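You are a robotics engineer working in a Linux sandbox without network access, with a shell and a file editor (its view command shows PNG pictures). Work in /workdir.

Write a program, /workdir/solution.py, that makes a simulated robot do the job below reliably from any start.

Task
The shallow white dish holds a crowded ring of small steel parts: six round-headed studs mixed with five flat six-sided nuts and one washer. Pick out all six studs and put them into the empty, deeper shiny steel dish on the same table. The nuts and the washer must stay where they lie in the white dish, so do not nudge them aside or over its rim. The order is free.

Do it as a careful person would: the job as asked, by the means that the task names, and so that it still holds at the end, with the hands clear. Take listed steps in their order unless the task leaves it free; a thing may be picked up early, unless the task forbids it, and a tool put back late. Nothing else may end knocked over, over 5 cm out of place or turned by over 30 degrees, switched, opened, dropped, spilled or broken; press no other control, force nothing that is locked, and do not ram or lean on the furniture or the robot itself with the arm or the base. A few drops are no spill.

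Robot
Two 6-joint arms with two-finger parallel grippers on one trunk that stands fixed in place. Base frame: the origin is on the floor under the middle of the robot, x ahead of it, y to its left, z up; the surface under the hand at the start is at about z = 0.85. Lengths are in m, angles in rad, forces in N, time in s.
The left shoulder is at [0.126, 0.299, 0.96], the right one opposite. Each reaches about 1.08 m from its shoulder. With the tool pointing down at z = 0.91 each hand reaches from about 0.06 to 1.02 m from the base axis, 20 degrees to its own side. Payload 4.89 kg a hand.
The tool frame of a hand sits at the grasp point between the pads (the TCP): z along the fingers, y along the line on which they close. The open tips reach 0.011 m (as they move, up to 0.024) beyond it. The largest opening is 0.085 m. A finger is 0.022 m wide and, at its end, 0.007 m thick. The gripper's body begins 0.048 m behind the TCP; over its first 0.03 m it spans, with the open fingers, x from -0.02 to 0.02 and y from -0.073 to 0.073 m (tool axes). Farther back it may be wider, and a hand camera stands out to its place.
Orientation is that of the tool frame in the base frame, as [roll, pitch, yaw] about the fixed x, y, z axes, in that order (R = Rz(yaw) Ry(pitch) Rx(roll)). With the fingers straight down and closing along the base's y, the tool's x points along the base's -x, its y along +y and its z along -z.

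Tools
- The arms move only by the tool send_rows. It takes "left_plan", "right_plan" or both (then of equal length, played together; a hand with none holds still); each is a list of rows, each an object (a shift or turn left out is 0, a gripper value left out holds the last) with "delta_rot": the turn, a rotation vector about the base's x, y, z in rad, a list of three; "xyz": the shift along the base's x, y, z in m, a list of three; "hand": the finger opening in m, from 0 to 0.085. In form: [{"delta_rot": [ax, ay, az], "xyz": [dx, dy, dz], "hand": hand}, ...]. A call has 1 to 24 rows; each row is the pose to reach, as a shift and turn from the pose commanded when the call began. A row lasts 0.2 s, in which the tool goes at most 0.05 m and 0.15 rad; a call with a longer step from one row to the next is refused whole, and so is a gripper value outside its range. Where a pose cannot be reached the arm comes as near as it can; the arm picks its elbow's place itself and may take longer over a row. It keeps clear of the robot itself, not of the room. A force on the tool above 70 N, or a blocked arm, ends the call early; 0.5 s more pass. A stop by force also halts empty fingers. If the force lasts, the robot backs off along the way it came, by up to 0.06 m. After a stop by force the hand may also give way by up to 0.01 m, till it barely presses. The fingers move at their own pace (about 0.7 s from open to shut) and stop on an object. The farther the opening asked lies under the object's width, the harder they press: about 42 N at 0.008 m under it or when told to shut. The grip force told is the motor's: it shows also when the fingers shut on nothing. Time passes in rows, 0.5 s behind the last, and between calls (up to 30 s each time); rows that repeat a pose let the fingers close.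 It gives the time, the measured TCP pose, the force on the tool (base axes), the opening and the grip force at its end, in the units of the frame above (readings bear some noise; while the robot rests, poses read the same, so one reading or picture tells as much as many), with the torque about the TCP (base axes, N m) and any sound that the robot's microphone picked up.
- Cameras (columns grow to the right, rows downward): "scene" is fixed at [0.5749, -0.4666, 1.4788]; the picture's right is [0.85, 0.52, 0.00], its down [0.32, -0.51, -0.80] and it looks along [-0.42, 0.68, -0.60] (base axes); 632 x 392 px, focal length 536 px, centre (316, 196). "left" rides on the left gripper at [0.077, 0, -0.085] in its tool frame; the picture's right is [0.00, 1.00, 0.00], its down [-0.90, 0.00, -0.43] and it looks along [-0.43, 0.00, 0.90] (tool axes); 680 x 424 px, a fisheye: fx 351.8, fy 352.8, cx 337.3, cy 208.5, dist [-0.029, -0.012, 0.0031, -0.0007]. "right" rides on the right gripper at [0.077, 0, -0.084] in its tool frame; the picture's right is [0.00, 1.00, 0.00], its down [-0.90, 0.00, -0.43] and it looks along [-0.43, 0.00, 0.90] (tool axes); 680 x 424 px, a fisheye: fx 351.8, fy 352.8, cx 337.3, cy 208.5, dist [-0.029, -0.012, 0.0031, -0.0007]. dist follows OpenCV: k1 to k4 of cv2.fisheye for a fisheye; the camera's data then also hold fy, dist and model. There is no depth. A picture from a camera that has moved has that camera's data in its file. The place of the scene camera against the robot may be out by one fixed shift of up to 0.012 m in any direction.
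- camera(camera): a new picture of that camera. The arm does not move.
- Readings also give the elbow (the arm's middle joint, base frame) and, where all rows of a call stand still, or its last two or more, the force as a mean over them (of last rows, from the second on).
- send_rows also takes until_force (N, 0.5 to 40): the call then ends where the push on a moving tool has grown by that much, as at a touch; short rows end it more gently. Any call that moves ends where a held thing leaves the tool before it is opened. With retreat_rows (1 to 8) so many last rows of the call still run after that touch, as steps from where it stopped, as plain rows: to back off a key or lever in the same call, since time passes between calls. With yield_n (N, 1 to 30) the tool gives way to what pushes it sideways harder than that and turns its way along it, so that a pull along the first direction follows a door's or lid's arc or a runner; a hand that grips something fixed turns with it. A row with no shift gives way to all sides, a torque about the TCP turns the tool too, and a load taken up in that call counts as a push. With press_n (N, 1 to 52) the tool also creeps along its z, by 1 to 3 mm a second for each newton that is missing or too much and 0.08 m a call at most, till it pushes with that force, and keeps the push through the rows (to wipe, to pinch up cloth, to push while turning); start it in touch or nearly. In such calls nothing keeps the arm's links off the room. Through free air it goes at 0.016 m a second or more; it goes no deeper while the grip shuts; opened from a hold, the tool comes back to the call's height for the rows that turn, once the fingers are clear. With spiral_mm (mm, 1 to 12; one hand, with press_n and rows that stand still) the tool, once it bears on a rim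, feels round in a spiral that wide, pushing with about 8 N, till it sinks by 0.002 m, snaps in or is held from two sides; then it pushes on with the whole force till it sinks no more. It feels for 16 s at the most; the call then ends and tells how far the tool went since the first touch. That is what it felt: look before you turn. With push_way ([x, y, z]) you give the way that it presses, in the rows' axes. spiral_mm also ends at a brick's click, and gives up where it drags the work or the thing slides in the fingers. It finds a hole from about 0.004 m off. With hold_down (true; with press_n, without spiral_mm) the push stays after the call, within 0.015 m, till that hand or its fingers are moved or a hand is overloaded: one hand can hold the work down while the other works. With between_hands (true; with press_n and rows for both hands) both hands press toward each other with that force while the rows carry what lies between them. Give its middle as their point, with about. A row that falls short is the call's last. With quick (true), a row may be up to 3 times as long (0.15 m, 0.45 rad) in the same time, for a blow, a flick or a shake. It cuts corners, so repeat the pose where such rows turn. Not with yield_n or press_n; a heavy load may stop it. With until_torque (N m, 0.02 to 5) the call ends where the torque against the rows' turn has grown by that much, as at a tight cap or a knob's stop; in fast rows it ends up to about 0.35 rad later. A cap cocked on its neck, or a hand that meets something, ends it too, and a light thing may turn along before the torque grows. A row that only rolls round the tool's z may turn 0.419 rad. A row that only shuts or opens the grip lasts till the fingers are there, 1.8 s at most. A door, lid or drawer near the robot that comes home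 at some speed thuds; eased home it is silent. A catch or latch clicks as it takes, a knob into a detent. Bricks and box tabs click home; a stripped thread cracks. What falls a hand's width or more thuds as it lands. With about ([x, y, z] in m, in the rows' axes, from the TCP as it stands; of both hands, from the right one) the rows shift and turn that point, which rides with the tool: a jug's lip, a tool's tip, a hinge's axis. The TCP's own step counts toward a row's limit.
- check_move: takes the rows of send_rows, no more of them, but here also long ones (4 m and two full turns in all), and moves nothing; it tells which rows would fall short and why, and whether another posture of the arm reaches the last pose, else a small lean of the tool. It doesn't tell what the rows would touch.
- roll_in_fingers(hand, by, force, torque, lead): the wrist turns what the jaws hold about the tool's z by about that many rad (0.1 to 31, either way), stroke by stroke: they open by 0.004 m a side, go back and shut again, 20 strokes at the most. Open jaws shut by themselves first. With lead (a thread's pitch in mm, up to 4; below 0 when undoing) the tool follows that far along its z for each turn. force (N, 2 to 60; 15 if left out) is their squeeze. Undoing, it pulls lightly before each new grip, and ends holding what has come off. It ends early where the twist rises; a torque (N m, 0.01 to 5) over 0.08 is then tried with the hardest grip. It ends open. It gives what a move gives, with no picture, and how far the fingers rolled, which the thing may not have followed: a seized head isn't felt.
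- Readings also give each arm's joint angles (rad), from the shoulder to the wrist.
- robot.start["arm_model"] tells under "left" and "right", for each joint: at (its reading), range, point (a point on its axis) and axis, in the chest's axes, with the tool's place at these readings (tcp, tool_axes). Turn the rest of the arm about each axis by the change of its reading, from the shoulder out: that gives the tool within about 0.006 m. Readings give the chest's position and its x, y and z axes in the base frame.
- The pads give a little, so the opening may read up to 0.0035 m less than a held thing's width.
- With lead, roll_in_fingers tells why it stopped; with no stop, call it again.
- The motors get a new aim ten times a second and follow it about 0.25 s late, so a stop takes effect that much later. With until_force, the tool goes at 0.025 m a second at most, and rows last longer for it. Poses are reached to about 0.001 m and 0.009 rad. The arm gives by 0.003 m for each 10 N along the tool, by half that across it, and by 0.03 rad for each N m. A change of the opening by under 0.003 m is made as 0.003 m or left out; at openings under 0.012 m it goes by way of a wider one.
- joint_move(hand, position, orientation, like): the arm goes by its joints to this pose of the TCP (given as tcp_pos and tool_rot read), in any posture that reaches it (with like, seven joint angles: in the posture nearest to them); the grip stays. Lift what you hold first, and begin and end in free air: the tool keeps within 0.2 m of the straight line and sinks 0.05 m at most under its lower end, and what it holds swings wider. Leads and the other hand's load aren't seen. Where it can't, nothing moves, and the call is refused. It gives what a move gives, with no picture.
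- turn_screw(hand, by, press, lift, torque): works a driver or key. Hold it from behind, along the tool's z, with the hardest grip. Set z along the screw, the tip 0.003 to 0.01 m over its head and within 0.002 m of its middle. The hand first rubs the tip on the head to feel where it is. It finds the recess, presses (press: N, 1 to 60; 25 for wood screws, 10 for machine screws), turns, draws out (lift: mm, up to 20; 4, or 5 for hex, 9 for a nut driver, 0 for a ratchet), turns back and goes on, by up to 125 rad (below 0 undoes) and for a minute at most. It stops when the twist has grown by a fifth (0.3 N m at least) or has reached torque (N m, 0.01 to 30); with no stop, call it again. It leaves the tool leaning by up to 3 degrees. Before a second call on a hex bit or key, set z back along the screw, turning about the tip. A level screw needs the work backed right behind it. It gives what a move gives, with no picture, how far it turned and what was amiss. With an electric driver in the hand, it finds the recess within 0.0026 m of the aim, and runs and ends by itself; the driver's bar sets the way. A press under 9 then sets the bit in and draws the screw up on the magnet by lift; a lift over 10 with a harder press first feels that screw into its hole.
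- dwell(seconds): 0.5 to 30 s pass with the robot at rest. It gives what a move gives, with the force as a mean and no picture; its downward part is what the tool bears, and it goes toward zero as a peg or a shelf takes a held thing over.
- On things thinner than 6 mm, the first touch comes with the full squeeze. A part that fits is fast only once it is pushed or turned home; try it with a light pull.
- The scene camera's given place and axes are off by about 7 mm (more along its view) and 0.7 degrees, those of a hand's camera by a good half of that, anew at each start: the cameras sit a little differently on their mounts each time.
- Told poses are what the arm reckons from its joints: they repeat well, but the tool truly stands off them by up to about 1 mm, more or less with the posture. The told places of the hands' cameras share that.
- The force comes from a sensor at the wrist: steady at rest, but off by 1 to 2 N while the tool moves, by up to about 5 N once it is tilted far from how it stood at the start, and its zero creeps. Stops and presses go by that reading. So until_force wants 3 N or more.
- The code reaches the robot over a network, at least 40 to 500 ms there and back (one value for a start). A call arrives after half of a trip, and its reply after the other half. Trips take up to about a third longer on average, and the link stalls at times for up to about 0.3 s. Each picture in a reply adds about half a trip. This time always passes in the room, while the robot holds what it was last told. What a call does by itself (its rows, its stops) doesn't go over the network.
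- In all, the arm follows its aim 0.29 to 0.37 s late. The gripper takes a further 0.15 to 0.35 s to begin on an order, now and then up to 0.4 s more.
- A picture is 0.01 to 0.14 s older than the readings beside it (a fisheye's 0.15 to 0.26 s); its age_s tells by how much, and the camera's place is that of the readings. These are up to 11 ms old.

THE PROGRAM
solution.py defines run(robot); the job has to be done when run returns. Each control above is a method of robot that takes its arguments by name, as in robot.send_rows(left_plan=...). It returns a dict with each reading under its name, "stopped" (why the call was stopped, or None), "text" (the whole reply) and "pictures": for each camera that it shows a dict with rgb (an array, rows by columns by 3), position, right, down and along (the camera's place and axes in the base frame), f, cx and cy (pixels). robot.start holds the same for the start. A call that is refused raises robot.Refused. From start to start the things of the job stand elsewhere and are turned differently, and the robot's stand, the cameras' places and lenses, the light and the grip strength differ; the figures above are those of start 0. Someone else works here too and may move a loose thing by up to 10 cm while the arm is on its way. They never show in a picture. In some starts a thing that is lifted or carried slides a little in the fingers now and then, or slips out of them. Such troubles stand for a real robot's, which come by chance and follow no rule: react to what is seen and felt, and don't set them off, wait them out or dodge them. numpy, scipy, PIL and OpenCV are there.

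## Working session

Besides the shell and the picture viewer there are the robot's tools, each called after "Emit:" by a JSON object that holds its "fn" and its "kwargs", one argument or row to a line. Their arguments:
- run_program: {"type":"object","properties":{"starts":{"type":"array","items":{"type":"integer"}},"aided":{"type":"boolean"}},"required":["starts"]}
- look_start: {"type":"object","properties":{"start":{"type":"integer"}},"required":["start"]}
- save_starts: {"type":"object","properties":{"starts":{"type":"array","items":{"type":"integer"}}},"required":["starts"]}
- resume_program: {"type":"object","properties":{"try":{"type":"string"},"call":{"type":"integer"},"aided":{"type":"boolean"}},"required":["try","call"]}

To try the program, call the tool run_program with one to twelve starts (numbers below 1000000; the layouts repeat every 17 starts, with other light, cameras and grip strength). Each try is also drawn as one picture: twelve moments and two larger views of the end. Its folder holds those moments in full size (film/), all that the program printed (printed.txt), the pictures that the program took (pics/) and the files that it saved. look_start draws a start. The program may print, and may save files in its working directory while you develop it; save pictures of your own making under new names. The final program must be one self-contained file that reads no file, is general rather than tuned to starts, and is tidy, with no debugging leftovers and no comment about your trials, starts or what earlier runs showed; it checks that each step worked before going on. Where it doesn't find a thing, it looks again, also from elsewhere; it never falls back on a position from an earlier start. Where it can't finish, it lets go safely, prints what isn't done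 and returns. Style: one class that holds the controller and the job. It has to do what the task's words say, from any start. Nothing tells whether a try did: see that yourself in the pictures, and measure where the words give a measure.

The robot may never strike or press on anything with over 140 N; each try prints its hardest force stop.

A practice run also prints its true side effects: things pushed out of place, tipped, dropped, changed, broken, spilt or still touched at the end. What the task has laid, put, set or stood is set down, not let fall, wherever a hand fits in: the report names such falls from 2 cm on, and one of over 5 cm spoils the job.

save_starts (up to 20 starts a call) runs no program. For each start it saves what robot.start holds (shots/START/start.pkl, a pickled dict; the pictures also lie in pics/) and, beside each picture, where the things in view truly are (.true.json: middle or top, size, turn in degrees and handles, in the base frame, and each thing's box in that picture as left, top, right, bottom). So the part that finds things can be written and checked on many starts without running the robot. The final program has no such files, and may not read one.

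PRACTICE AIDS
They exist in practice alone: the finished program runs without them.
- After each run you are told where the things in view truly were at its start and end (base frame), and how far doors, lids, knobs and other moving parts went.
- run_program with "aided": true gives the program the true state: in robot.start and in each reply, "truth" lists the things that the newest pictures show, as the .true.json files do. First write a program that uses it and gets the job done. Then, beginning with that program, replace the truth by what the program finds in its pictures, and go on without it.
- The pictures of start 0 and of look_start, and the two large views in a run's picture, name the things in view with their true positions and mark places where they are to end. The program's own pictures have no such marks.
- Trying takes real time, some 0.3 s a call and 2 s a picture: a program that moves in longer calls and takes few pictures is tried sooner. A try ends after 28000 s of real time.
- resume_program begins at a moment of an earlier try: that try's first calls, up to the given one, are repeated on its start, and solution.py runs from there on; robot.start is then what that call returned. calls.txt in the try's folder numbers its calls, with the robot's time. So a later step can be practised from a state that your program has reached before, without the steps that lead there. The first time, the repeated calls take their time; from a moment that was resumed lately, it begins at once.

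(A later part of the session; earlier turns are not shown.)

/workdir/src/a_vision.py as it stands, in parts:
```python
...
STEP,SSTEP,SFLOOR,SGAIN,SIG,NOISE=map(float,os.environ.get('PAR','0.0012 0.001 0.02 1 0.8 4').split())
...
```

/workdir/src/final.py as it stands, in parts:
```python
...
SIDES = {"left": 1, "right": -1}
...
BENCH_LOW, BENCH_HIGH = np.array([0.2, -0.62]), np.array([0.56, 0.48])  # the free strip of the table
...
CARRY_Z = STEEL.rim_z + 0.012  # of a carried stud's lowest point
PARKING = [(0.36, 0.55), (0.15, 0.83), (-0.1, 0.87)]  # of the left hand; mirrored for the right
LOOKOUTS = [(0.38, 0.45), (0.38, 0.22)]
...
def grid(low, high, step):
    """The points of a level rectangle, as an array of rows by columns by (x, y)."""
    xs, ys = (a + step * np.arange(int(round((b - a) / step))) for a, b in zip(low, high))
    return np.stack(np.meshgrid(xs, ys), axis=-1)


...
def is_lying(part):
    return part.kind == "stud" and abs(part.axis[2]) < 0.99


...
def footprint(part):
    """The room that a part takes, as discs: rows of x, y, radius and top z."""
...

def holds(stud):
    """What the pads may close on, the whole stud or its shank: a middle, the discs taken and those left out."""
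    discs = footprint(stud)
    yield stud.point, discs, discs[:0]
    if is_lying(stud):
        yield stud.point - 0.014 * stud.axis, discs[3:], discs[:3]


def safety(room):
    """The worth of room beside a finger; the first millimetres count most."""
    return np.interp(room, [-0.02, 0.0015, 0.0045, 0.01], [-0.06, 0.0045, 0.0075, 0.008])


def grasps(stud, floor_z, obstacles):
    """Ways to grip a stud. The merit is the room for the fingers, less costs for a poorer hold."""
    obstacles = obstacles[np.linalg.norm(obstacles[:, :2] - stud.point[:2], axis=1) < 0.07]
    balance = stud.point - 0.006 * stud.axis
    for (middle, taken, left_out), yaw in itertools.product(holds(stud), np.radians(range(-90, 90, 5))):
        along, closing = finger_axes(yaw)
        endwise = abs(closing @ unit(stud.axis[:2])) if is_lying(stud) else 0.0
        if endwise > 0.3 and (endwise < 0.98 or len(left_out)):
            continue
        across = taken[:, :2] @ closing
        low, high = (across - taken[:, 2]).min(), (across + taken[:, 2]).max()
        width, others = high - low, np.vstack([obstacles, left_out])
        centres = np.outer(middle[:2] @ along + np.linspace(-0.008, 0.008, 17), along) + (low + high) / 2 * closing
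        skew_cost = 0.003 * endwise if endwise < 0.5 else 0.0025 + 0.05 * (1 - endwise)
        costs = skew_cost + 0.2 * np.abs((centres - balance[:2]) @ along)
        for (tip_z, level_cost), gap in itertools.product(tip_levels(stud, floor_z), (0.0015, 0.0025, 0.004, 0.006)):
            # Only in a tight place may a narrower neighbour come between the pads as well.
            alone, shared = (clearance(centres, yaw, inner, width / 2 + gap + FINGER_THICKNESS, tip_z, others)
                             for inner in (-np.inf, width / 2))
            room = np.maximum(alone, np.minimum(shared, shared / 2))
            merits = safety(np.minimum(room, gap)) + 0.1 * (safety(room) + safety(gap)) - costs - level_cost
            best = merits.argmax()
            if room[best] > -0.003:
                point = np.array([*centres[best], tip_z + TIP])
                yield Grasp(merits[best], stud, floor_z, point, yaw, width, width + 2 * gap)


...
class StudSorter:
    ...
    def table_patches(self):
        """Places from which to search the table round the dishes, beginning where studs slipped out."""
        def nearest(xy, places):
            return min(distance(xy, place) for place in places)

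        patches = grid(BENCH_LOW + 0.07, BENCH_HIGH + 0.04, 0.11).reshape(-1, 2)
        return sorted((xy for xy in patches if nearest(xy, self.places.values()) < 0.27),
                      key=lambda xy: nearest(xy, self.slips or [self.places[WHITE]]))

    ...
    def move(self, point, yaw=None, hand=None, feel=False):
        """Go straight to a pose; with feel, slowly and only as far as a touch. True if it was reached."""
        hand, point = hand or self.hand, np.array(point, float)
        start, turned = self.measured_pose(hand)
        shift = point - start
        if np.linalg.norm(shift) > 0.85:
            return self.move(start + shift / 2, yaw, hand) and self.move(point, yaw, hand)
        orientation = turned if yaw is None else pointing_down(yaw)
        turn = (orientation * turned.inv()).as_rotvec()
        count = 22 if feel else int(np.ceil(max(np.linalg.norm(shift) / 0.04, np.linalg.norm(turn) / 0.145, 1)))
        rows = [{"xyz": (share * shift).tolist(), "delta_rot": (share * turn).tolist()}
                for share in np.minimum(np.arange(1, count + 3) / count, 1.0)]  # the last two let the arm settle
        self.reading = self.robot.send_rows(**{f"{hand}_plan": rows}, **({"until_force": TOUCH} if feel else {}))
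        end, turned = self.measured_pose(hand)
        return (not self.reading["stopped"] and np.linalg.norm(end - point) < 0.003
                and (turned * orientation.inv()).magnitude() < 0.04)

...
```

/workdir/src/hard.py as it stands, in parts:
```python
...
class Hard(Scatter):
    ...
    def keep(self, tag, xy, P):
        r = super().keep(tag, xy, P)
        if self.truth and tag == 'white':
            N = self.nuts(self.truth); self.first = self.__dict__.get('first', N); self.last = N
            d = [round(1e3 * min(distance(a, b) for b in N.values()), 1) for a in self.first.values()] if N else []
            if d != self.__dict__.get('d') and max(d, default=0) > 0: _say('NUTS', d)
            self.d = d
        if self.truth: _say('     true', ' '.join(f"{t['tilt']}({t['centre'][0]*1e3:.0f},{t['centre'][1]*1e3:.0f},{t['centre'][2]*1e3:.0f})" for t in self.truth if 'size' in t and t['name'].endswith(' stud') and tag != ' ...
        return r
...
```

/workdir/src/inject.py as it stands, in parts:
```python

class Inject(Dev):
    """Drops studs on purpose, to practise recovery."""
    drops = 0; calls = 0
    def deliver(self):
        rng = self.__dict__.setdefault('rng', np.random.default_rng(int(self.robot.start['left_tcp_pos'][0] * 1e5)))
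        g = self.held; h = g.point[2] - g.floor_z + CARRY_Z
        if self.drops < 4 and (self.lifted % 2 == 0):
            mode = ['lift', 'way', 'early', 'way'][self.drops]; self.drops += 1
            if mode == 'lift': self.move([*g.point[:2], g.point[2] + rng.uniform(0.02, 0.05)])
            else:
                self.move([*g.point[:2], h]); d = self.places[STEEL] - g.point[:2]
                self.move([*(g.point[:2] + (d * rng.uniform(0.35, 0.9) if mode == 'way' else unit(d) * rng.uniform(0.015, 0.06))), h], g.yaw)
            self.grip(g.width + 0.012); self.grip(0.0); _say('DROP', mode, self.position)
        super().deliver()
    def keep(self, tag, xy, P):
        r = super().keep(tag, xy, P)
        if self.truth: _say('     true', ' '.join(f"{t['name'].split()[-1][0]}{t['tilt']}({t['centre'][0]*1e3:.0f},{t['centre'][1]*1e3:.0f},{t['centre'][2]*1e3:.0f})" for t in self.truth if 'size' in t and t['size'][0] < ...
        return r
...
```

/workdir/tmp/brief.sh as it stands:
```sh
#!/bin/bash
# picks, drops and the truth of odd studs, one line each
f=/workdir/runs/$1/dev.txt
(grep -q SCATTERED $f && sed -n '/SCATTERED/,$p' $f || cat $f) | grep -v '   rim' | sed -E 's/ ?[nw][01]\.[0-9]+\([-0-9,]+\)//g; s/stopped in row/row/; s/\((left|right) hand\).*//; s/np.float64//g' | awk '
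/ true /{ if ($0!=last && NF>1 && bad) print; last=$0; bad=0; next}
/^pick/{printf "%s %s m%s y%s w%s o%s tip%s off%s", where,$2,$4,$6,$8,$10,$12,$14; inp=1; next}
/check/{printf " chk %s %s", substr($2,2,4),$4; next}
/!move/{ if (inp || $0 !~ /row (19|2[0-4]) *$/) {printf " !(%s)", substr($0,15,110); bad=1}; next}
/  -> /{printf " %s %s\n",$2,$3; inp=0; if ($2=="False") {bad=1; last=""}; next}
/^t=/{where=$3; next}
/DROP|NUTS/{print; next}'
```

View /workdir/tmp/z.png

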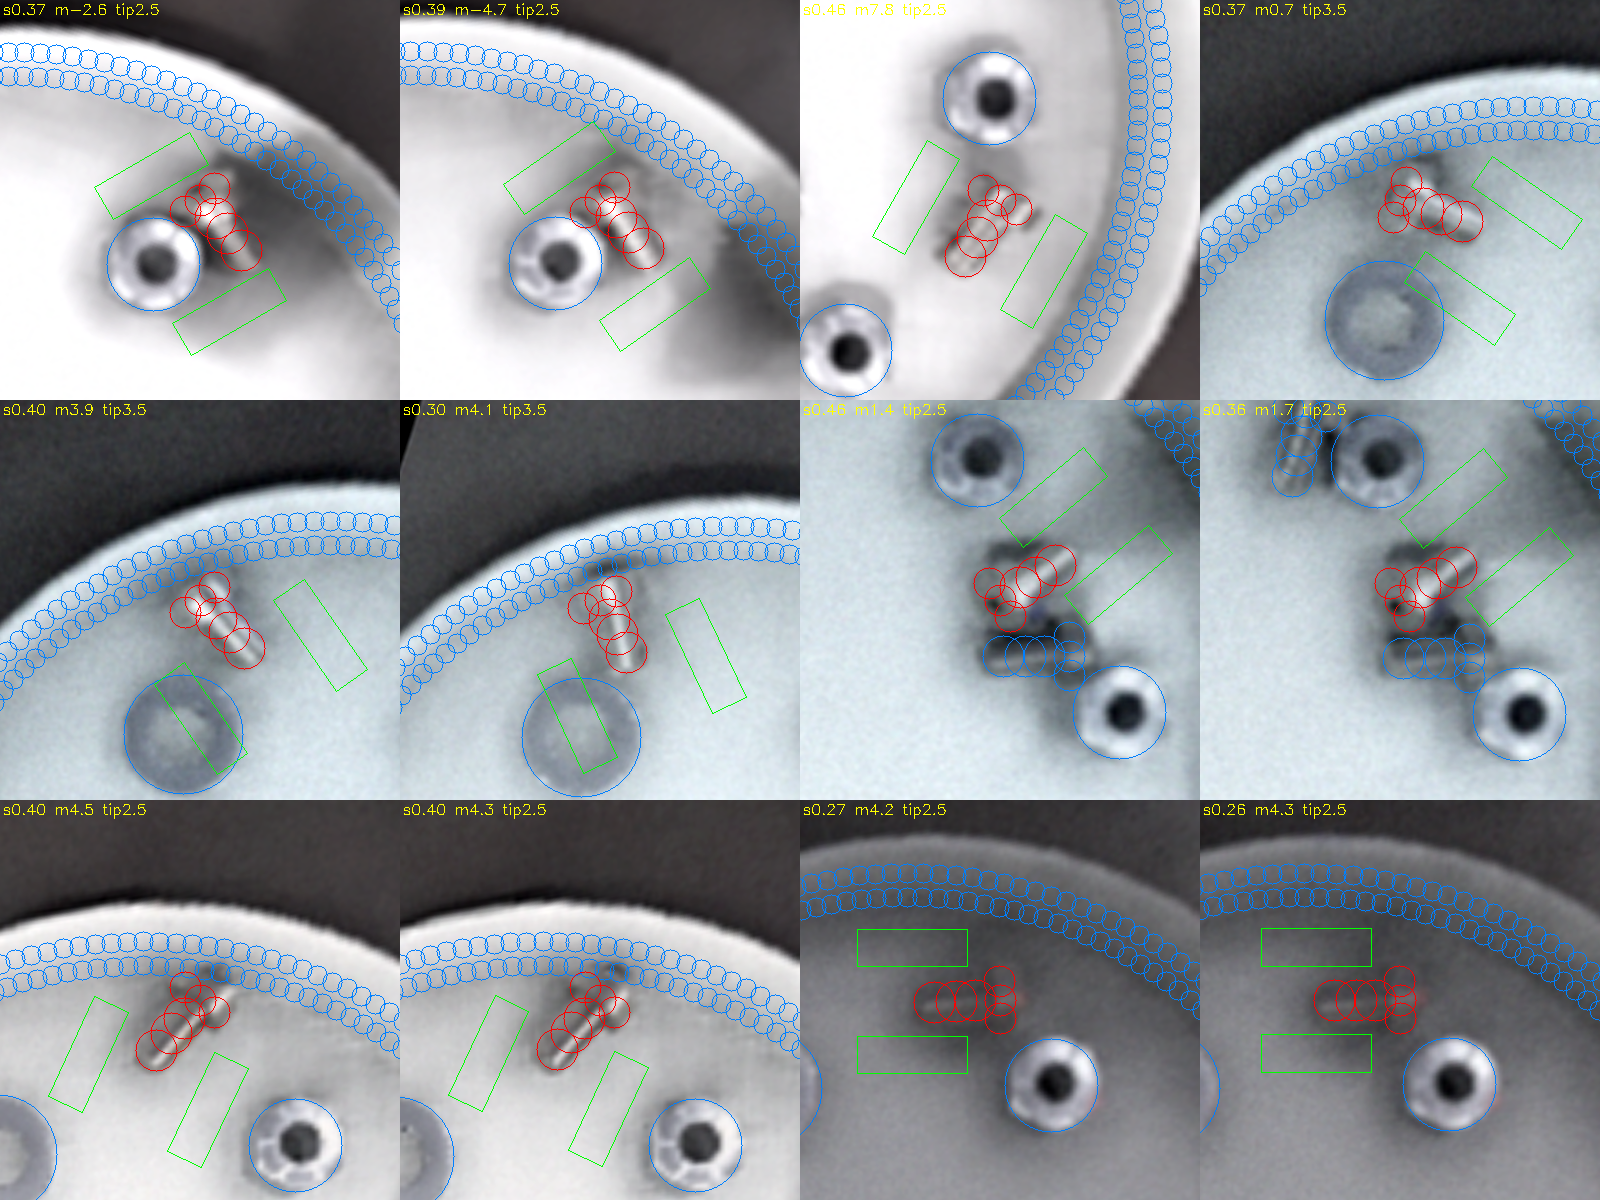

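```bash
cd /workdir; sed -i 's/d = \[round(1e3 \* min(distance(a, b) for b in N.values()), 1)/d = [int(1e3 * min(distance(a, b) for b in N.values()))/' src/hard.py; cat src/final.py src/dev.py src/scatter.py src/hard.py > solution.py; python -c "import solution"; rm -f dev.txt
```

```text
(no output)
```

Emit:
{"fn": "run_program", "kwargs": {
  "starts": [101,105,109,111,112,113],
  "aided": true
}}

```text
start 101: the program ran to its end; ended at 988 s after 363 calls; force stops 0; side effects: none; picture: runs/010_start101/film.png
truly, at the start (base frame, m): steel stud middle [0.43, -0.096, 0.864], turned -90.0 degrees; stud dish middle [0.454, -0.494, 0.871], turned 64.0 degrees; steel stud middle [0.48, -0.067, 0.864], turned -90.0 degrees; steel stud middle [0.48, -0.009, 0.864], turned -90.0 degrees; spare stud middle [0.43, 0.02, 0.864], turned -90.0 degrees; spare stud middle [0.38, -0.009, 0.864], turned -90.0 degrees; spare stud middle [0.38, -0.067, 0.864], turned -90.0 degrees; nut middle [0.459, -0.088, 0.858], turned -90.0 degrees; nut middle [0.488, -0.038, 0.858], turned -90.0 degrees; nut middle [0.459, 0.012, 0.858], turned -90.0 degrees; nut middle [0.401, 0.012, 0.858], turned -90.0 degrees; nut middle [0.372, -0.038, 0.858], turned -90.0 degrees; washer middle [0.401, -0.088, 0.855], turned -90.0 degrees; weighing dish middle [0.43, -0.038, 0.861], turned -90.0 degrees; third chain link middle [0.824, -0.009, 0.923], turned to 44.4 degrees (shut -4.0, open 46.0); second chain link middle [0.824, -0.035, 0.933], turned to -1.7 degrees (shut -4.0, open 46.0)
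truly, at the end (base frame, m): steel stud middle [0.487, -0.497, 0.87], turned -89.0 degrees; stud dish middle [0.454, -0.494, 0.871], turned 64.0 degrees; steel stud middle [0.464, -0.469, 0.87], turned -101.0 degrees; steel stud middle [0.42, -0.482, 0.87], turned 68.0 degrees; spare stud middle [0.456, -0.509, 0.87], turned -101.0 degrees; spare stud middle [0.418, -0.511, 0.87], turned 51.0 degrees; spare stud middle [0.473, -0.527, 0.87], turned -137.0 degrees; nut middle [0.46, -0.089, 0.858], turned -88.0 degrees; nut middle [0.488, -0.038, 0.858], turned -90.0 degrees; nut middle [0.459, 0.012, 0.858], turned -90.0 degrees; nut middle [0.401, 0.012, 0.858], turned -90.0 degrees; nut middle [0.372, -0.038, 0.858], turned -91.0 degrees; washer middle [0.401, -0.088, 0.855], turned -90.0 degrees; weighing dish middle [0.43, -0.038, 0.861], turned -90.0 degrees; second chain link middle [0.824, -0.035, 0.933], turned to -1.7 degrees (shut -4.0, open 46.0); first chain link middle [0.824, -0.065, 0.933], turned to 1.5 degrees (shut -4.0, open 46.0)
truly, parts that move: third chain link turns from -4 (shut) to 46 (open) degrees: 44.4 at the start, 44.4 to 44.4 on the way, 44.4 at the end; second chain link turns from -4 (shut) to 46 (open) degrees: -1.7 at the start, -1.7 to -1.7 on the way, -1.7 at the end; gauge button slides from 0 (shut) to 4 (open) mm: -0 at the start, -0 to -0 on the way, -0 at the end; left stake button slides from 0 (shut) to 4 (open) mm: -0 at the start, -0 to -0 on the way, -0 at the end; clamp switch turns from 0 (shut) to 60 (open) degrees: 0 at the start, 0 to 0 on the way, 0 at the end; first chain link turns from -4 (shut) to 46 (open) degrees: 1.5 at the start, 1.5 to 1.5 on the way, 1.5 at the end; eighth chain link turns from -4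 (shut) to 46 (open) degrees: 0 at the start, 0 to 0 on the way, 0 at the end; ninth chain link turns from -4 (shut) to 46 (open) degrees: 0 at the start, 0 to 0 on the way, 0 at the end
nuts moved [0, 0, 0, 0, 0, 0] failed 1 slips 0
All 6 studs are in the steel dish.

start 105: the program ran to its end; ended at 649 s after 233 calls; force stops 0; side effects: none; picture: runs/010_start105/film.png
truly, at the start (base frame, m): steel stud middle [0.38, -0.142, 0.864], turned -90.0 degrees; stud dish middle [0.37, -0.454, 0.871], turned -6.0 degrees; steel stud middle [0.43, -0.113, 0.864], turned -90.0 degrees; steel stud middle [0.43, -0.055, 0.864], turned -90.0 degrees; spare stud middle [0.38, -0.026, 0.864], turned -90.0 degrees; spare stud middle [0.33, -0.055, 0.864], turned -90.0 degrees; spare stud middle [0.33, -0.113, 0.864], turned -90.0 degrees; nut middle [0.409, -0.134, 0.858], turned -90.0 degrees; nut middle [0.438, -0.084, 0.858], turned -90.0 degrees; nut middle [0.409, -0.034, 0.858], turned -90.0 degrees; nut middle [0.351, -0.034, 0.858], turned -90.0 degrees; nut middle [0.322, -0.084, 0.858], turned -90.0 degrees; washer middle [0.351, -0.134, 0.855], turned -90.0 degrees; weighing dish middle [0.38, -0.084, 0.861], turned -90.0 degrees; second chain link middle [0.774, -0.035, 0.933], turned to -1.7 degrees (shut -4.0, open 46.0); third chain link middle [0.774, -0.009, 0.923], turned to 44.4 degrees (shut -4.0, open 46.0)
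truly, at the end (base frame, m): steel stud middle [0.384, -0.479, 0.87], turned -124.0 degrees; stud dish middle [0.37, -0.454, 0.871], turned -6.0 degrees; steel stud middle [0.378, -0.453, 0.87], turned -8.0 degrees; steel stud middle [0.413, -0.454, 0.87], turned -78.0 degrees; spare stud middle [0.383, -0.429, 0.874], turned -131.0 degrees; spare stud middle [0.348, -0.493, 0.87], turned -34.0 degrees; spare stud middle [0.345, -0.447, 0.87], turned -148.0 degrees; nut middle [0.409, -0.134, 0.858], turned -90.0 degrees; nut middle [0.438, -0.084, 0.858], turned -90.0 degrees; nut middle [0.409, -0.034, 0.858], turned -90.0 degrees; nut middle [0.351, -0.034, 0.858], turned -90.0 degrees; nut middle [0.322, -0.084, 0.858], turned -90.0 degrees; washer middle [0.351, -0.134, 0.855], turned -90.0 degrees; weighing dish middle [0.38, -0.084, 0.861], turned -90.0 degrees; first chain link middle [0.774, -0.065, 0.933], turned to 1.5 degrees (shut -4.0, open 46.0); second chain link middle [0.774, -0.035, 0.933], turned to -1.7 degrees (shut -4.0, open 46.0)
truly, parts that move: second chain link turns from -4 (shut) to 46 (open) degrees: -1.7 at the start, -1.7 to -1.7 on the way, -1.7 at the end; third chain link turns from -4 (shut) to 46 (open) degrees: 44.4 at the start, 44.4 to 44.4 on the way, 44.4 at the end; gauge button slides from 0 (shut) to 4 (open) mm: -0 at the start, -0 to -0 on the way, -0 at the end; left stake button slides from 0 (shut) to 4 (open) mm: -0 at the start, -0 to -0 on the way, -0 at the end; clamp switch turns from 0 (shut) to 60 (open) degrees: 0 at the start, 0 to 0 on the way, 0 at the end; first chain link turns from -4 (shut) to 46 (open) degrees: 1.5 at the start, 1.5 to 1.5 on the way, 1.5 at the end; tenth chain link turns from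 -4 (shut) to 46 (open) degrees: 0 at the start, 0 to 0 on the way, 0 at the end; ninth chain link turns from -4 (shut) to 46 (open) degrees: 0 at the start, 0 to 0 on the way, 0 at the end
nuts moved [0, 0, 0, 0, 0, 0] failed 0 slips 0
All 6 studs are in the steel dish.

start 109: the program ran to its end; ended at 968 s after 342 calls; force stops 0; side effects: none; picture: runs/010_start109/film.png
truly, at the start (base frame, m): steel stud middle [0.38, -0.059, 0.864], turned -90.0 degrees; stud dish middle [0.338, -0.415, 0.871], turned -77.0 degrees; steel stud middle [0.43, -0.03, 0.864], turned -90.0 degrees; steel stud middle [0.43, 0.028, 0.864], turned -90.0 degrees; spare stud middle [0.38, 0.057, 0.864], turned -90.0 degrees; spare stud middle [0.33, 0.028, 0.864], turned -90.0 degrees; spare stud middle [0.33, -0.03, 0.864], turned -90.0 degrees; nut middle [0.409, -0.051, 0.858], turned -90.0 degrees; nut middle [0.438, -0.001, 0.858], turned -90.0 degrees; nut middle [0.409, 0.049, 0.858], turned -90.0 degrees; nut middle [0.351, 0.049, 0.858], turned -90.0 degrees; nut middle [0.322, -0.001, 0.858], turned -90.0 degrees; washer middle [0.351, -0.051, 0.855], turned -90.0 degrees; bezel ring middle [0.772, 0.262, 0.961], turned -90.0 degrees; last chain link middle [0.774, -0.245, 0.861], turned to -0.0 degrees (shut -4.0, open 46.0); twelfth chain link middle [0.774, -0.215, 0.861], turned to -0.0 degrees (shut -4.0, open 46.0)
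truly, at the end (base frame, m): steel stud middle [0.346, -0.439, 0.87], turned -61.0 degrees; stud dish middle [0.338, -0.415, 0.871], turned -77.0 degrees; steel stud middle [0.319, -0.422, 0.87], turned -126.0 degrees; steel stud middle [0.337, -0.372, 0.87], turned 98.0 degrees; spare stud middle [0.346, -0.403, 0.87], turned -62.0 degrees; spare stud middle [0.375, -0.415, 0.87], turned -59.0 degrees; spare stud middle [0.314, -0.388, 0.874], turned -105.0 degrees; nut middle [0.409, -0.051, 0.858], turned -90.0 degrees; nut middle [0.438, -0.001, 0.858], turned -90.0 degrees; nut middle [0.409, 0.049, 0.858], turned -90.0 degrees; nut middle [0.351, 0.049, 0.858], turned -90.0 degrees; nut middle [0.322, -0.001, 0.858], turned -90.0 degrees; washer middle [0.351, -0.051, 0.855], turned -90.0 degrees; weighing dish middle [0.38, -0.001, 0.861], turned -90.0 degrees; second chain link middle [0.774, -0.035, 0.933], turned to -1.7 degrees (shut -4.0, open 46.0); first chain link middle [0.774, -0.065, 0.933], turned to 1.5 degrees (shut -4.0, open 46.0)
truly, parts that move: last chain link turns from -4 (shut) to 46 (open) degrees: -0 at the start, -0 to -0 on the way, -0 at the end; twelfth chain link turns from -4 (shut) to 46 (open) degrees: -0 at the start, -0 to -0 on the way, -0 at the end; eleventh chain link turns from -4 (shut) to 46 (open) degrees: -0 at the start, -0 to -0 on the way, -0 at the end; second chain link turns from -4 (shut) to 46 (open) degrees: -1.7 at the start, -1.7 to -1.7 on the way, -1.7 at the end; first chain link turns from -4 (shut) to 46 (open) degrees: 1.5 at the start, 1.5 to 1.5 on the way, 1.5 at the end; third chain link turns from -4 (shut) to 46 (open) degrees: 44.4 at the start, 44.4 to 44.4 on the way, 44.4 at the end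; fifth chain link turns from -4 (shut) to 46 (open) degrees: 45.6 at the start, 45.6 to 45.6 on the way, 45.6 at the end; sixth chain link turns from -4 (shut) to 46 (open) degrees: 44.5 at the start, 44.5 to 44.5 on the way, 44.5 at the end
nuts moved [0, 0, 0, 0, 0, 0] failed 1 slips 0
All 6 studs are in the steel dish.

start 111: the program ran to its end; ended at 995 s after 333 calls; force stops 0; side effects: none; picture: runs/010_start111/film.png
truly, at the start (base frame, m): steel stud middle [0.43, -0.066, 0.864], turned -90.0 degrees; stud dish middle [0.479, -0.356, 0.871], turned 73.0 degrees; steel stud middle [0.48, -0.037, 0.864], turned -90.0 degrees; steel stud middle [0.48, 0.021, 0.864], turned -90.0 degrees; spare stud middle [0.43, 0.05, 0.864], turned -90.0 degrees; spare stud middle [0.38, 0.021, 0.864], turned -90.0 degrees; spare stud middle [0.38, -0.037, 0.864], turned -90.0 degrees; nut middle [0.459, -0.058, 0.858], turned -90.0 degrees; nut middle [0.488, -0.008, 0.858], turned -90.0 degrees; nut middle [0.459, 0.042, 0.858], turned -90.0 degrees; nut middle [0.401, 0.042, 0.858], turned -90.0 degrees; nut middle [0.372, -0.008, 0.858], turned -90.0 degrees; washer middle [0.401, -0.058, 0.855], turned -90.0 degrees; weighing dish middle [0.43, -0.008, 0.861], turned -90.0 degrees; last chain link middle [0.824, -0.195, 0.861], turned to -0.0 degrees (shut -4.0, open 46.0)
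truly, at the end (base frame, m): steel stud middle [0.499, -0.334, 0.87], turned -132.0 degrees; stud dish middle [0.479, -0.356, 0.871], turned 73.0 degrees; steel stud middle [0.491, -0.384, 0.87], turned -103.0 degrees; steel stud middle [0.468, -0.347, 0.87], turned -56.0 degrees; spare stud middle [0.47, -0.379, 0.87], turned -122.0 degrees; spare stud middle [0.468, -0.322, 0.87], turned 146.0 degrees; spare stud middle [0.515, -0.357, 0.874], turned -35.0 degrees; nut middle [0.459, -0.058, 0.858], turned -90.0 degrees; nut middle [0.488, -0.008, 0.858], turned -90.0 degrees; nut middle [0.46, 0.041, 0.858], turned -95.0 degrees; nut middle [0.401, 0.042, 0.858], turned -90.0 degrees; nut middle [0.372, -0.008, 0.858], turned -90.0 degrees; washer middle [0.401, -0.058, 0.855], turned -90.0 degrees; weighing dish middle [0.43, -0.008, 0.861], turned -90.0 degrees; first chain link middle [0.824, -0.015, 0.933], turned to 1.5 degrees (shut -4.0, open 46.0); second chain link middle [0.824, 0.015, 0.933], turned to -1.7 degrees (shut -4.0, open 46.0)
truly, parts that move: last chain link turns from -4 (shut) to 46 (open) degrees: -0 at the start, -0 to -0 on the way, -0 at the end; first chain link turns from -4 (shut) to 46 (open) degrees: 1.5 at the start, 1.5 to 1.5 on the way, 1.5 at the end; second chain link turns from -4 (shut) to 46 (open) degrees: -1.7 at the start, -1.7 to -1.7 on the way, -1.7 at the end; ninth chain link turns from -4 (shut) to 46 (open) degrees: 0 at the start, 0 to 0 on the way, 0 at the end; eighth chain link turns from -4 (shut) to 46 (open) degrees: 0 at the start, 0 to 0 on the way, 0 at the end; seventh chain link turns from -4 (shut) to 46 (open) degrees: -0 at the start, -0 to -0 on the way, -0 at the end; third chain link turns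 from -4 (shut) to 46 (open) degrees: 44.4 at the start, 44.4 to 44.4 on the way, 44.4 at the end; fourth chain link turns from -4 (shut) to 46 (open) degrees: 45.6 at the start, 45.6 to 45.6 on the way, 45.6 at the end
nuts moved [0, 0, 0, 0, 0, 0] failed 1 slips 0
All 6 studs are in the steel dish.

start 112: the program ran to its end; ended at 944 s after 341 calls; force stops 0; side effects: none; picture: runs/010_start112/film.png
truly, at the start (base frame, m): steel stud middle [0.38, -0.154, 0.864], turned -90.0 degrees; stud dish middle [0.305, -0.503, 0.871], turned -68.0 degrees; steel stud middle [0.43, -0.125, 0.864], turned -90.0 degrees; steel stud middle [0.43, -0.067, 0.864], turned -90.0 degrees; spare stud middle [0.38, -0.038, 0.864], turned -90.0 degrees; spare stud middle [0.33, -0.067, 0.864], turned -90.0 degrees; spare stud middle [0.33, -0.125, 0.864], turned -90.0 degrees; nut middle [0.409, -0.146, 0.858], turned -90.0 degrees; nut middle [0.438, -0.096, 0.858], turned -90.0 degrees; nut middle [0.409, -0.046, 0.858], turned -90.0 degrees; nut middle [0.351, -0.046, 0.858], turned -90.0 degrees; nut middle [0.322, -0.096, 0.858], turned -90.0 degrees; washer middle [0.351, -0.146, 0.855], turned -90.0 degrees; weighing dish middle [0.38, -0.096, 0.861], turned -90.0 degrees; second chain link middle [0.774, -0.035, 0.933], turned to -1.7 degrees (shut -4.0, open 46.0); first chain link middle [0.774, -0.065, 0.933], turned to 1.5 degrees (shut -4.0, open 46.0)
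truly, at the end (base frame, m): steel stud middle [0.342, -0.503, 0.87], turned -90.0 degrees; stud dish middle [0.305, -0.503, 0.871], turned -68.0 degrees; steel stud middle [0.273, -0.506, 0.87], turned -145.0 degrees; steel stud middle [0.293, -0.478, 0.87], turned -88.0 degrees; spare stud middle [0.334, -0.464, 0.87], turned -43.0 degrees; spare stud middle [0.309, -0.531, 0.87], turned -90.0 degrees; spare stud middle [0.304, -0.506, 0.87], turned -34.0 degrees; nut middle [0.41, -0.146, 0.858], turned -90.0 degrees; nut middle [0.438, -0.096, 0.858], turned -90.0 degrees; nut middle [0.409, -0.046, 0.858], turned -90.0 degrees; nut middle [0.351, -0.046, 0.858], turned -90.0 degrees; nut middle [0.322, -0.096, 0.858], turned -89.0 degrees; washer middle [0.351, -0.146, 0.855], turned -90.0 degrees; weighing dish middle [0.38, -0.096, 0.861], turned -90.0 degrees; first chain link middle [0.774, -0.065, 0.933], turned to 1.5 degrees (shut -4.0, open 46.0); second chain link middle [0.774, -0.035, 0.933], turned to -1.7 degrees (shut -4.0, open 46.0)
truly, parts that move: second chain link turns from -4 (shut) to 46 (open) degrees: -1.7 at the start, -1.7 to -1.7 on the way, -1.7 at the end; first chain link turns from -4 (shut) to 46 (open) degrees: 1.5 at the start, 1.5 to 1.5 on the way, 1.5 at the end; gauge button slides from 0 (shut) to 4 (open) mm: -0 at the start, -0 to -0 on the way, -0 at the end; left stake button slides from 0 (shut) to 4 (open) mm: -0 at the start, -0 to -0 on the way, -0 at the end; tenth chain link turns from -4 (shut) to 46 (open) degrees: 0 at the start, 0 to 0 on the way, 0 at the end; ninth chain link turns from -4 (shut) to 46 (open) degrees: 0 at the start, 0 to 0 on the way, 0 at the end; eighth chain link turns from -4 (shut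) to 46 (open) degrees: 0 at the start, 0 to 0 on the way, 0 at the end; seventh chain link turns from -4 (shut) to 46 (open) degrees: -0 at the start, -0 to -0 on the way, -0 at the end
nuts moved [1, 0, 0, 0, 0, 0] failed 0 slips 0
All 6 studs are in the steel dish.

start 113: the program ran to its end; ended at 2397 s after 938 calls; force stops 0; side effects: none; picture: runs/010_start113/film.png
truly, at the start (base frame, m): steel stud middle [0.38, 0.257, 0.864], turned -90.0 degrees; stud dish middle [0.332, -0.199, 0.871], turned 116.0 degrees; steel stud middle [0.43, 0.286, 0.864], turned -90.0 degrees; steel stud middle [0.43, 0.344, 0.864], turned -90.0 degrees; spare stud middle [0.38, 0.373, 0.864], turned -90.0 degrees; spare stud middle [0.33, 0.344, 0.864], turned -90.0 degrees; spare stud middle [0.33, 0.286, 0.864], turned -90.0 degrees; nut middle [0.409, 0.265, 0.858], turned -90.0 degrees; nut middle [0.438, 0.315, 0.858], turned -90.0 degrees; nut middle [0.409, 0.365, 0.858], turned -90.0 degrees; nut middle [0.351, 0.365, 0.858], turned -90.0 degrees; nut middle [0.322, 0.315, 0.858], turned -90.0 degrees; washer middle [0.351, 0.265, 0.855], turned -90.0 degrees; weighing dish middle [0.38, 0.315, 0.861], turned -90.0 degrees; round part middle [0.349, 0.741, 0.884], turned -150.0 degrees; round part middle [0.516, 0.741, 0.884], turned -160.0 degrees
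truly, at the end (base frame, m): steel stud middle [0.367, -0.199, 0.87], turned -90.0 degrees; stud dish middle [0.332, -0.199, 0.871], turned 116.0 degrees; steel stud middle [0.31, -0.18, 0.87], turned -34.0 degrees; steel stud middle [0.35, -0.235, 0.87], turned -124.0 degrees; spare stud middle [0.311, -0.214, 0.87], turned -81.0 degrees; spare stud middle [0.34, -0.171, 0.87], turned -122.0 degrees; nut middle [0.409, 0.265, 0.858], turned -90.0 degrees; nut middle [0.438, 0.315, 0.858], turned -90.0 degrees; nut middle [0.409, 0.365, 0.858], turned -90.0 degrees; nut middle [0.351, 0.365, 0.858], turned -90.0 degrees; nut middle [0.322, 0.315, 0.858], turned -90.0 degrees; washer middle [0.351, 0.265, 0.855], turned -90.0 degrees; gauge button middle [0.54, -0.705, 0.915], slid to -0.0 (shut 0.0, open 0.004); read button middle [0.54, -0.755, 0.915], slid to -0.0 (shut 0.0, open 0.004); left stake button middle [0.614, -0.69, 0.915], slid to -0.0 (shut 0.0, open 0.004)
truly, parts that move: gauge button slides from 0 (shut) to 4 (open) mm: -0 at the start, -0 to -0 on the way, -0 at the end; fourth chain link turns from -4 (shut) to 46 (open) degrees: 45.6 at the start, 45.6 to 45.6 on the way, 45.6 at the end; last chain link turns from -4 (shut) to 46 (open) degrees: -0 at the start, -0 to -0 on the way, -0 at the end; twelfth chain link turns from -4 (shut) to 46 (open) degrees: -0 at the start, -0 to -0 on the way, -0 at the end; eleventh chain link turns from -4 (shut) to 46 (open) degrees: -0 at the start, -0 to -0 on the way, -0 at the end; third chain link turns from -4 (shut) to 46 (open) degrees: 44.4 at the start, 44.4 to 44.4 on the way, 44.4 at the end; second chain link turns from -4 (shut) to 46 (open) degrees: -1.7 at the start, -1.7 to -1.7 on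 the way, -1.7 at the end; first chain link turns from -4 (shut) to 46 (open) degrees: 1.5 at the start, 1.5 to 1.5 on the way, 1.5 at the end
nuts moved [0, 0, 0, 0, 0, 0] failed 7 slips 1
The hand could not withdraw: the hand cannot rise
Not done: 1 of the 6 studs not seen in the steel dish.
```

```bash
cd /workdir; for r in 101 109 111 113; do echo "== $r"; bash tmp/brief.sh 010_start$r | cut -c1-260 | head -40; done; tail -n 8 runs/010_start113/dev.txt | cut -c1-500
```

```text
== 101
white L0.54(421,-41) m9.1 y-60 w14.0 o26.0 tip2.5 off6.0 chk 0.58 0.2 True 0.0141
white L0.53(482,-40) m6.6 y25 w14.0 o26.0 tip10.5 off4.0 chk 0.60 0.4 True 0.0137
white L0.49(454,-76) m6.2 y-25 w8.9 o20.9 tip2.5 off19.7 chk 0.51 0.7 True 0.0081
white L0.42(441,-118) m4.0 y-60 w10.6 o18.6 tip2.5 off19.6 chk 0.21 0.2 False None
     true 79(384,-33,860) 79(436,-113,860) 78(451,-324,856)
white L0.39(385,-27) m1.0 y75 w14.1 o26.1 tip2.5 off8.0 chk 0.41 1.1 True 0.0148
white L0.42(441,-118) m3.7 y-50 w9.1 o17.1 tip2.5 off21.8 chk 0.25 0.6 True 0.0081
table L0.51(445,-329) m9.1 y45 w14.0 o26.0 tip2.5 off6.0 chk 0.56 0.5 True 0.0141
== 109
white L0.63(396,-14) m6.1 y-60 w14.0 o19.0 tip2.5 off6.0 chk 0.93 0.1 True 0.0139
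white L0.48(362,7) m8.3 y-70 w14.0 o26.0 tip2.5 off3.0 chk 0.71 0.2 True 0.0139
white L0.63(366,-16) m8.5 y-40 w14.0 o26.0 tip2.5 off6.0 chk 0.79 0.3 True 0.0145
white L0.51(377,47) m5.8 y-35 w14.7 o26.7 tip2.5 off1.1 chk 0.76 0.3 True 0.0145
white L0.31(425,-66) m-5.2 y60 w8.7 o11.7 tip2.5 off21.8 chk 0.60 0.4 !( [ 0.4356 -0.0472  0.88  ] at [0.4352, -0.0472, 0.8904] [0.0, -0.4, 1.1] 0.0112 row 20 ) False None
     true 79(428,-59,860) 180(355,-277,860)
white L0.31(424,-66) m-6.7 y-30 w20.8 o25.8 tip2.5 off10.7 chk 0.42 0.6 True 0.0201
table I0.58(355,-277) m9.2 y-90 w13.5 o25.5 tip10.5 off0.0 chk 0.78 0.0 True 0.008
== 111
white U0.92(380,-37) m9.1 y-55 w13.5 o25.5 tip2.5 off0.0 chk 0.64 0.8 True 0.0133
white L0.44(459,-28) m9.1 y-65 w14.0 o26.0 tip2.5 off5.0 chk 0.38 1.7 True 0.0139
white L0.43(420,29) m9.0 y-60 w14.0 o26.0 tip2.5 off5.0 chk 0.41 1.3 True 0.0139
white L0.44(441,-1) m9.1 y30 w14.0 o26.0 tip2.5 off5.0 chk 0.51 0.8 True 0.0139
white L0.40(457,58) m4.2 y-5 w8.8 o13.8 tip2.5 off17.7 chk 0.15 0.7 False None
     true 79(449,58,860) 79(413,-192,856)
white L0.39(457,58) m3.5 y5 w9.7 o14.7 tip2.5 off19.5 chk 0.15 0.9 True 0.0082
table L0.49(407,-194) m9.2 y20 w14.0 o26.0 tip2.5 off6.0 chk 0.61 0.3 True 0.0139
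== 113
white L0.40(384,295) m9.2 y-30 w14.0 o26.0 tip2.5 off5.0 chk 0.37 1.0 True 0.014
white L0.56(405,344) m6.2 y-40 w8.7 o20.7 tip2.5 off19.5 chk 0.64 0.5 True 0.008
white L0.55(342,329) m6.3 y-30 w8.7 o20.7 tip2.5 off19.4 chk 0.58 0.6 True 0.0075
 !([ 0.332 -0.199  0.93 ] at [0.3442, 0.0491, 0.9304] [-0.3, -0.9, 0.1] 0.0 row 7 )white L0.36(393,268) m6.9 y15 w14.1 o26.1 tip2.5 off8.0 chk 0.35 0.6 True 0.014
white L0.41(441,259) m3.3 y-70 w9.2 o14.2 tip2.5 off19.7 chk 0.11 0.6 False None
     true 79(286,130,856) 79(439,266,860) 79(158,-161,51)
white L0.41(441,259) m2.2 y-60 w10.3 o13.3 tip2.5 off17.6 chk 0.10 0.8 True 0.0075
table L0.41(279,130) m9.1 y-5 w14.0 o26.0 tip2.5 off6.0 chk 0.44 0.7 True 0.014
 !([ 0.3862 -0.4322  0.985 ] at [0.3896, -0.4004, 0.9844] [-1.1, -0.2, -0.1] 0.0853 asp_force: 0.2 right_joint an) !([ 0.3862 -0.4322  0.985 ] at [0.3896, -0.4004, 0.9844] [-1.1, -0.2, -0.1] 0.0853 asp_force: 0.2 right_joint an) !([ 0.3862 -0.4478  0.985 ] at 
 !([ 0.2762 -0.4322  0.985 ] at [0.3055, -0.4248, 0.9849] [-0.7, -0.6, -0.2] 0.0853 3 right_grasp_force: 0.1 righ) !([ 0.2762 -0.4478  0.985 ] at [0.3055, -0.4248, 0.9849] [-0.5, -0.8, -0.3] 0.0853 3 right_grasp_force: 0.1 righ) !([ 0.28  -0.44   0.985] at [0.
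table U0.38(225,-425) m9.2 y-90 w13.5 o25.5 tip2.5 off0.0 !([ 0.2246 -0.4253  0.932 ] at [0.3055, -0.4248, 0.9849] [-0.6, -0.8, 0.0] 0.0253 3 right_grasp_force: 0.0 right) False None
 !([ 0.2762 -0.4322  0.985 ] at [0.3055, -0.4248, 0.9849] [-0.8, -0.7, -0.3] 0.0853 3 right_grasp_force: 0.0 righ) !([ 0.2762 -0.4478  0.985 ] at [0.3056, -0.4248, 0.9849] [-0.8, -0.8, -0.3] 0.0853 3 right_grasp_force: 0.1 righ) !([ 0.28  -0.44   0.985] at [0.
table L0.45(212,-491) m8.7 y75 w13.9 o25.9 tip2.5 off6.0 !([ 0.2136 -0.4853  0.932 ] at [0.3055, -0.4248, 0.9849] [-0.5, -0.5, -0.2] 0.0255 3 right_grasp_force: 0.0 righ) False None
 !([ 0.2762 -0.4322  0.985 ] at [0.3055, -0.4248, 0.9849] [-0.6, -0.8, 0.0] 0.0853 3 right_grasp_force: 0.0 right) !([ 0.2762 -0.4478  0.985 ] at [0.3055, -0.4248, 0.9849] [-0.7, -0.8, -0.1] 0.0853 3 right_grasp_force: 0.1 righ) !([ 0.28  -0.44   0.985] at [0.
table U0.40(224,-426) m9.2 y-80 w13.5 o25.5 tip2.5 off0.0 !([ 0.2245 -0.4255  0.932 ] at [0.3055, -0.4248, 0.9849] [-0.8, -0.7, -0.1] 0.0255 3 right_grasp_force: 0.0 righ) False None
 !([ 0.2762 -0.4322  0.985 ] at [0.3055, -0.4248, 0.9849] [-0.6, -0.6, -0.2] 0.0848 3 right_grasp_force: 0.0 righ) !([ 0.2762 -0.4478  0.985 ] at [0.3055, -0.4248, 0.9849] [-0.5, -0.6, -0.1] 0.0848 3 right_grasp_force: 0.0 righ) !([ 0.28  -0.44   0.985] at [0.
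table L0.48(212,-491) m8.6 y-85 w13.9 o25.9 tip2.5 off6.0 !([ 0.2116 -0.4851  0.932 ] at [0.3055, -0.4248, 0.9849] [-0.6, -0.8, -0.1] 0.026 3 right_grasp_force: 0.2 right) False None
 !([ 0.2762 -0.4322  0.985 ] at [0.3055, -0.4248, 0.9849] [-0.6, -0.7, -0.3] 0.0853 3 right_grasp_force: 0.1 righ) !([ 0.2762 -0.4478  0.985 ] at [0.3055, -0.4248, 0.9849] [-0.8, -0.6, -0.1] 0.0853 3 right_grasp_force: 0.0 righ) !([ 0.28  -0.44   0.985] at [0.
table U0.37(225,-425) m9.2 y-70 w13.5 o25.5 tip2.5 off0.0 !([ 0.2245 -0.4254  0.932 ] at [0.3055, -0.4248, 0.985] [-0.7, -0.8, -0.3] 0.026 3 right_grasp_force: 0.0 right_) False None
 !([ 0.2762 -0.4322  0.985 ] at [0.3055, -0.4248, 0.985] [-0.9, -0.8, 0.0] 0.0853 3 right_grasp_force: 0.1 right_) !([ 0.2762 -0.4478  0.985 ] at [0.3055, -0.4248, 0.985] [-0.6, -0.9, -0.1] 0.0853 3 right_grasp_force: 0.1 right) !([ 0.28  -0.44   0.985] at [0.
 !([ 0.3827 -0.4496  0.995 ] at [0.3889, -0.3964, 0.995] [-0.9, -0.5, 0.4] 0.0853 rasp_force: 0.0 right_joint ang) !([ 0.3827 -0.4496  0.995 ] at [0.3889, -0.3964, 0.995] [-0.9, -0.5, 0.4] 0.0853 rasp_force: 0.0 right_joint ang) !([ 0.389  -0.4443  0.995 ] at 
 !([ 0.2727 -0.4496  0.995 ] at [0.3476, -0.4161, 0.9928] [-1.0, -0.9, 0.4] 0.0853 _grasp_force: 0.1 right_joint ) !([ 0.279  -0.4443  0.995 ] at [0.3218, -0.4242, 0.9939] [-0.9, -0.1, -0.3] 0.0853 _grasp_force: 0.1 right_joint) !([ 0.2727 -0.4304  0.995 ] at 
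 !([ 0.3862 -0.4322  0.985 ] at [0.3894, -0.401, 0.9842] [-0.9, -0.3, -0.1] 0.0853  0.1 right_joint angles: [-2.1) !([ 0.3862 -0.4322  0.985 ] at [0.3894, -0.401, 0.9842] [-0.9, -0.3, -0.1] 0.0853  0.1 right_joint angles: [-2.1) !([ 0.3862 -0.4478  0.985 ] at 
   !move left [ 0.2762 -0.4322  0.985 ] at [0.306, -0.4249, 0.9848] [-0.3, -0.8, 0.1] 0.0853 ht_grasp_force: 0.1 right_joint angles: [-2.196, -0.061, 0.0, 1.435, 1.372, 1.571, -2.196] right_elbow: [0.0809, -0.403, 1.384] left joints allow a turn about the tool's z of: [0.0, -0.524] chest position: [-0.0, -0.0001, 0.9599] chest axes: [[1.0, -0.0001, 0.0], [0.0001, 1.0, 0.0], [0.0, 0.0, 1.0]]
   !move left [ 0.2762 -0.4478  0.985 ] at [0.3063, -0.4249, 0.9845] [-0.7, -0.8, -0.1] 0.0853 3 right_grasp_force: 0.0 right_joint angles: [-2.196, -0.063, 0.0, 1.435, 1.372, 1.571, -2.196] right_elbow: [0.0809, -0.403, 1.384] left joints allow a turn about the tool's z of: [0.0, -0.524] chest position: [0.0001, -0.0001, 0.9599] chest axes: [[1.0, 0.0, 0.0], [0.0, 1.0, 0.0], [0.0, 0.0, 1.0]]
   !move left [ 0.28  -0.44   0.985] at [0.3063, -0.4249, 0.9845] [-0.8, -0.9, -0.2] 0.0853 3 right_grasp_force: 0.1 right_joint angles: [-2.196, -0.063, 0.0, 1.435, 1.372, 1.571, -2.196] right_elbow: [0.0809, -0.403, 1.384] left joints allow a turn about the tool's z of: [0.0, -0.524] chest position: [0.0001, -0.0001, 0.9599] chest axes: [[1.0, 0.0, 0.0], [0.0, 1.0, 0.0], [0.0, 0.0, 1.0]]
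t=2388 pic391 table L0.43(211,-490) U0.43(225,-426) L0.34(206,-411) I0.28(202,-402)
     true 79(158,-166,51)
   !move left [ 0.3063 -0.4249  1.12  ] at [0.3053, -0.4228, 1.0061] [-0.5, -0.8, 0.4] 0.0853 3 right_grasp_force: 0.0 right_joint angles: [-2.196, -0.063, 0.0, 1.435, 1.372, 1.571, -2.196] right_elbow: [0.0809, -0.403, 1.384] left joints allow a turn about the tool's z of: [0.0, -0.698] chest position: [0.0001, -0.0001, 0.9599] chest axes: [[1.0, 0.0, 0.0], [0.0, 1.0, 0.0], [0.0, 0.0, 1.0]]
   !move left [ 0.3053 -0.4228  1.12  ] at [0.3043, -0.421, 1.0148] [-1.1, -0.4, 0.2] 0.0853 3 right_grasp_force: 0.1 right_joint angles: [-2.196, -0.063, 0.0, 1.435, 1.372, 1.571, -2.196] right_elbow: [0.0809, -0.403, 1.384] left joints allow a turn about the tool's z of: [0.0, -1.047] chest position: [0.0001, -0.0001, 0.9599] chest axes: [[1.0, 0.0, 0.0], [0.0, 1.0, 0.0], [0.0, 0.0, 1.0]]
   !move left [ 0.3043 -0.421   1.12  ] at [0.3043, -0.4188, 1.0258] [-1.2, -0.2, 0.6] 0.0853 ight_grasp_force: 0.0 right_joint angles: [-2.196, -0.063, 0.0, 1.435, 1.372, 1.571, -2.196] right_elbow: [0.0809, -0.403, 1.384] left joints allow a turn about the tool's z of: [0.0, -1.047] chest position: [0.0001, 0.0, 0.9599] chest axes: [[1.0, 0.0, 0.0], [0.0, 1.0, -0.0001], [0.0, 0.0001, 1.0]]
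```

```bash
cd /workdir; python - <<'E'
s=open('src/final.py').read()
def rep(a,b):
    global s
    assert s.count(a)==1,(s.count(a),a); s=s.replace(a,b)
def between(a,b,new):
    global s
    i=s.index(a); j=s.index(b,i); s=s[:i]+new+s[j:]
between('def holds(','def safety(','''def holds(stud):
    """What the pads may close on, the whole stud or its shank: a middle, the discs taken and left out, a cost."""
    discs = footprint(stud)
    yield stud.point, discs, discs[:0], 0.0
    if is_lying(stud):
        yield stud.point - 0.014 * stud.axis, discs[3:], discs[:3], 0.003


''')
rep('''    for (middle, taken, left_out), yaw in itertools.product(holds(stud), np.radians(range(-90, 90, 5))):
''','''    for (middle, taken, left_out, hold_cost), yaw in itertools.product(holds(stud), np.radians(range(-90, 90, 5))):
''')
rep('''        costs = skew_cost + 0.2''','''        costs = hold_cost + skew_cost + 0.2''')
rep('''        patches = grid(BENCH_LOW + 0.07, BENCH_HIGH + 0.04, 0.11).reshape(-1, 2)
''','''        patches = grid(BENCH_LOW + 0.07, BENCH_HIGH + 0.04, 0.11).reshape(-1, 2)
        patches = patches[SIDES[self.hand] * patches[:, 1] > -REACH_ACROSS]
''')
rep('''PARKING = [''','''STEP, CARRY_STEP, TURN_STEP = 0.04, 0.015, 0.145  # in one row
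REACH_ACROSS = 0.35  # how far a hand can work on the other hand's side
PARKING = [''')
rep('''        shift = point - start
        if np.linalg.norm(shift) > 0.85:
            return self.move(start + shift / 2, yaw, hand) and self.move(point, yaw, hand)
''','''        shift = point - start
        steps = np.linalg.norm(shift) / (CARRY_STEP if self.held else STEP)
        if steps > 22:
            return self.move(start + shift / 2, yaw, hand) and self.move(point, yaw, hand)
''')
rep('''int(np.ceil(max(np.linalg.norm(shift) / 0.04, np.linalg.norm(turn) / 0.145, 1)))''','''int(np.ceil(max(steps, np.linalg.norm(turn) / TURN_STEP, 1)))''')
open('src/final.py','w').write(s)
E
sed -i 's/^class Inject(Dev):/MAX_PICKS = 20\nclass Inject(Dev):/' src/inject.py; cat src/final.py src/dev.py src/inject.py > solution.py; python -c "import solution"; rm -f dev.txt
```

```text
(no output)
```

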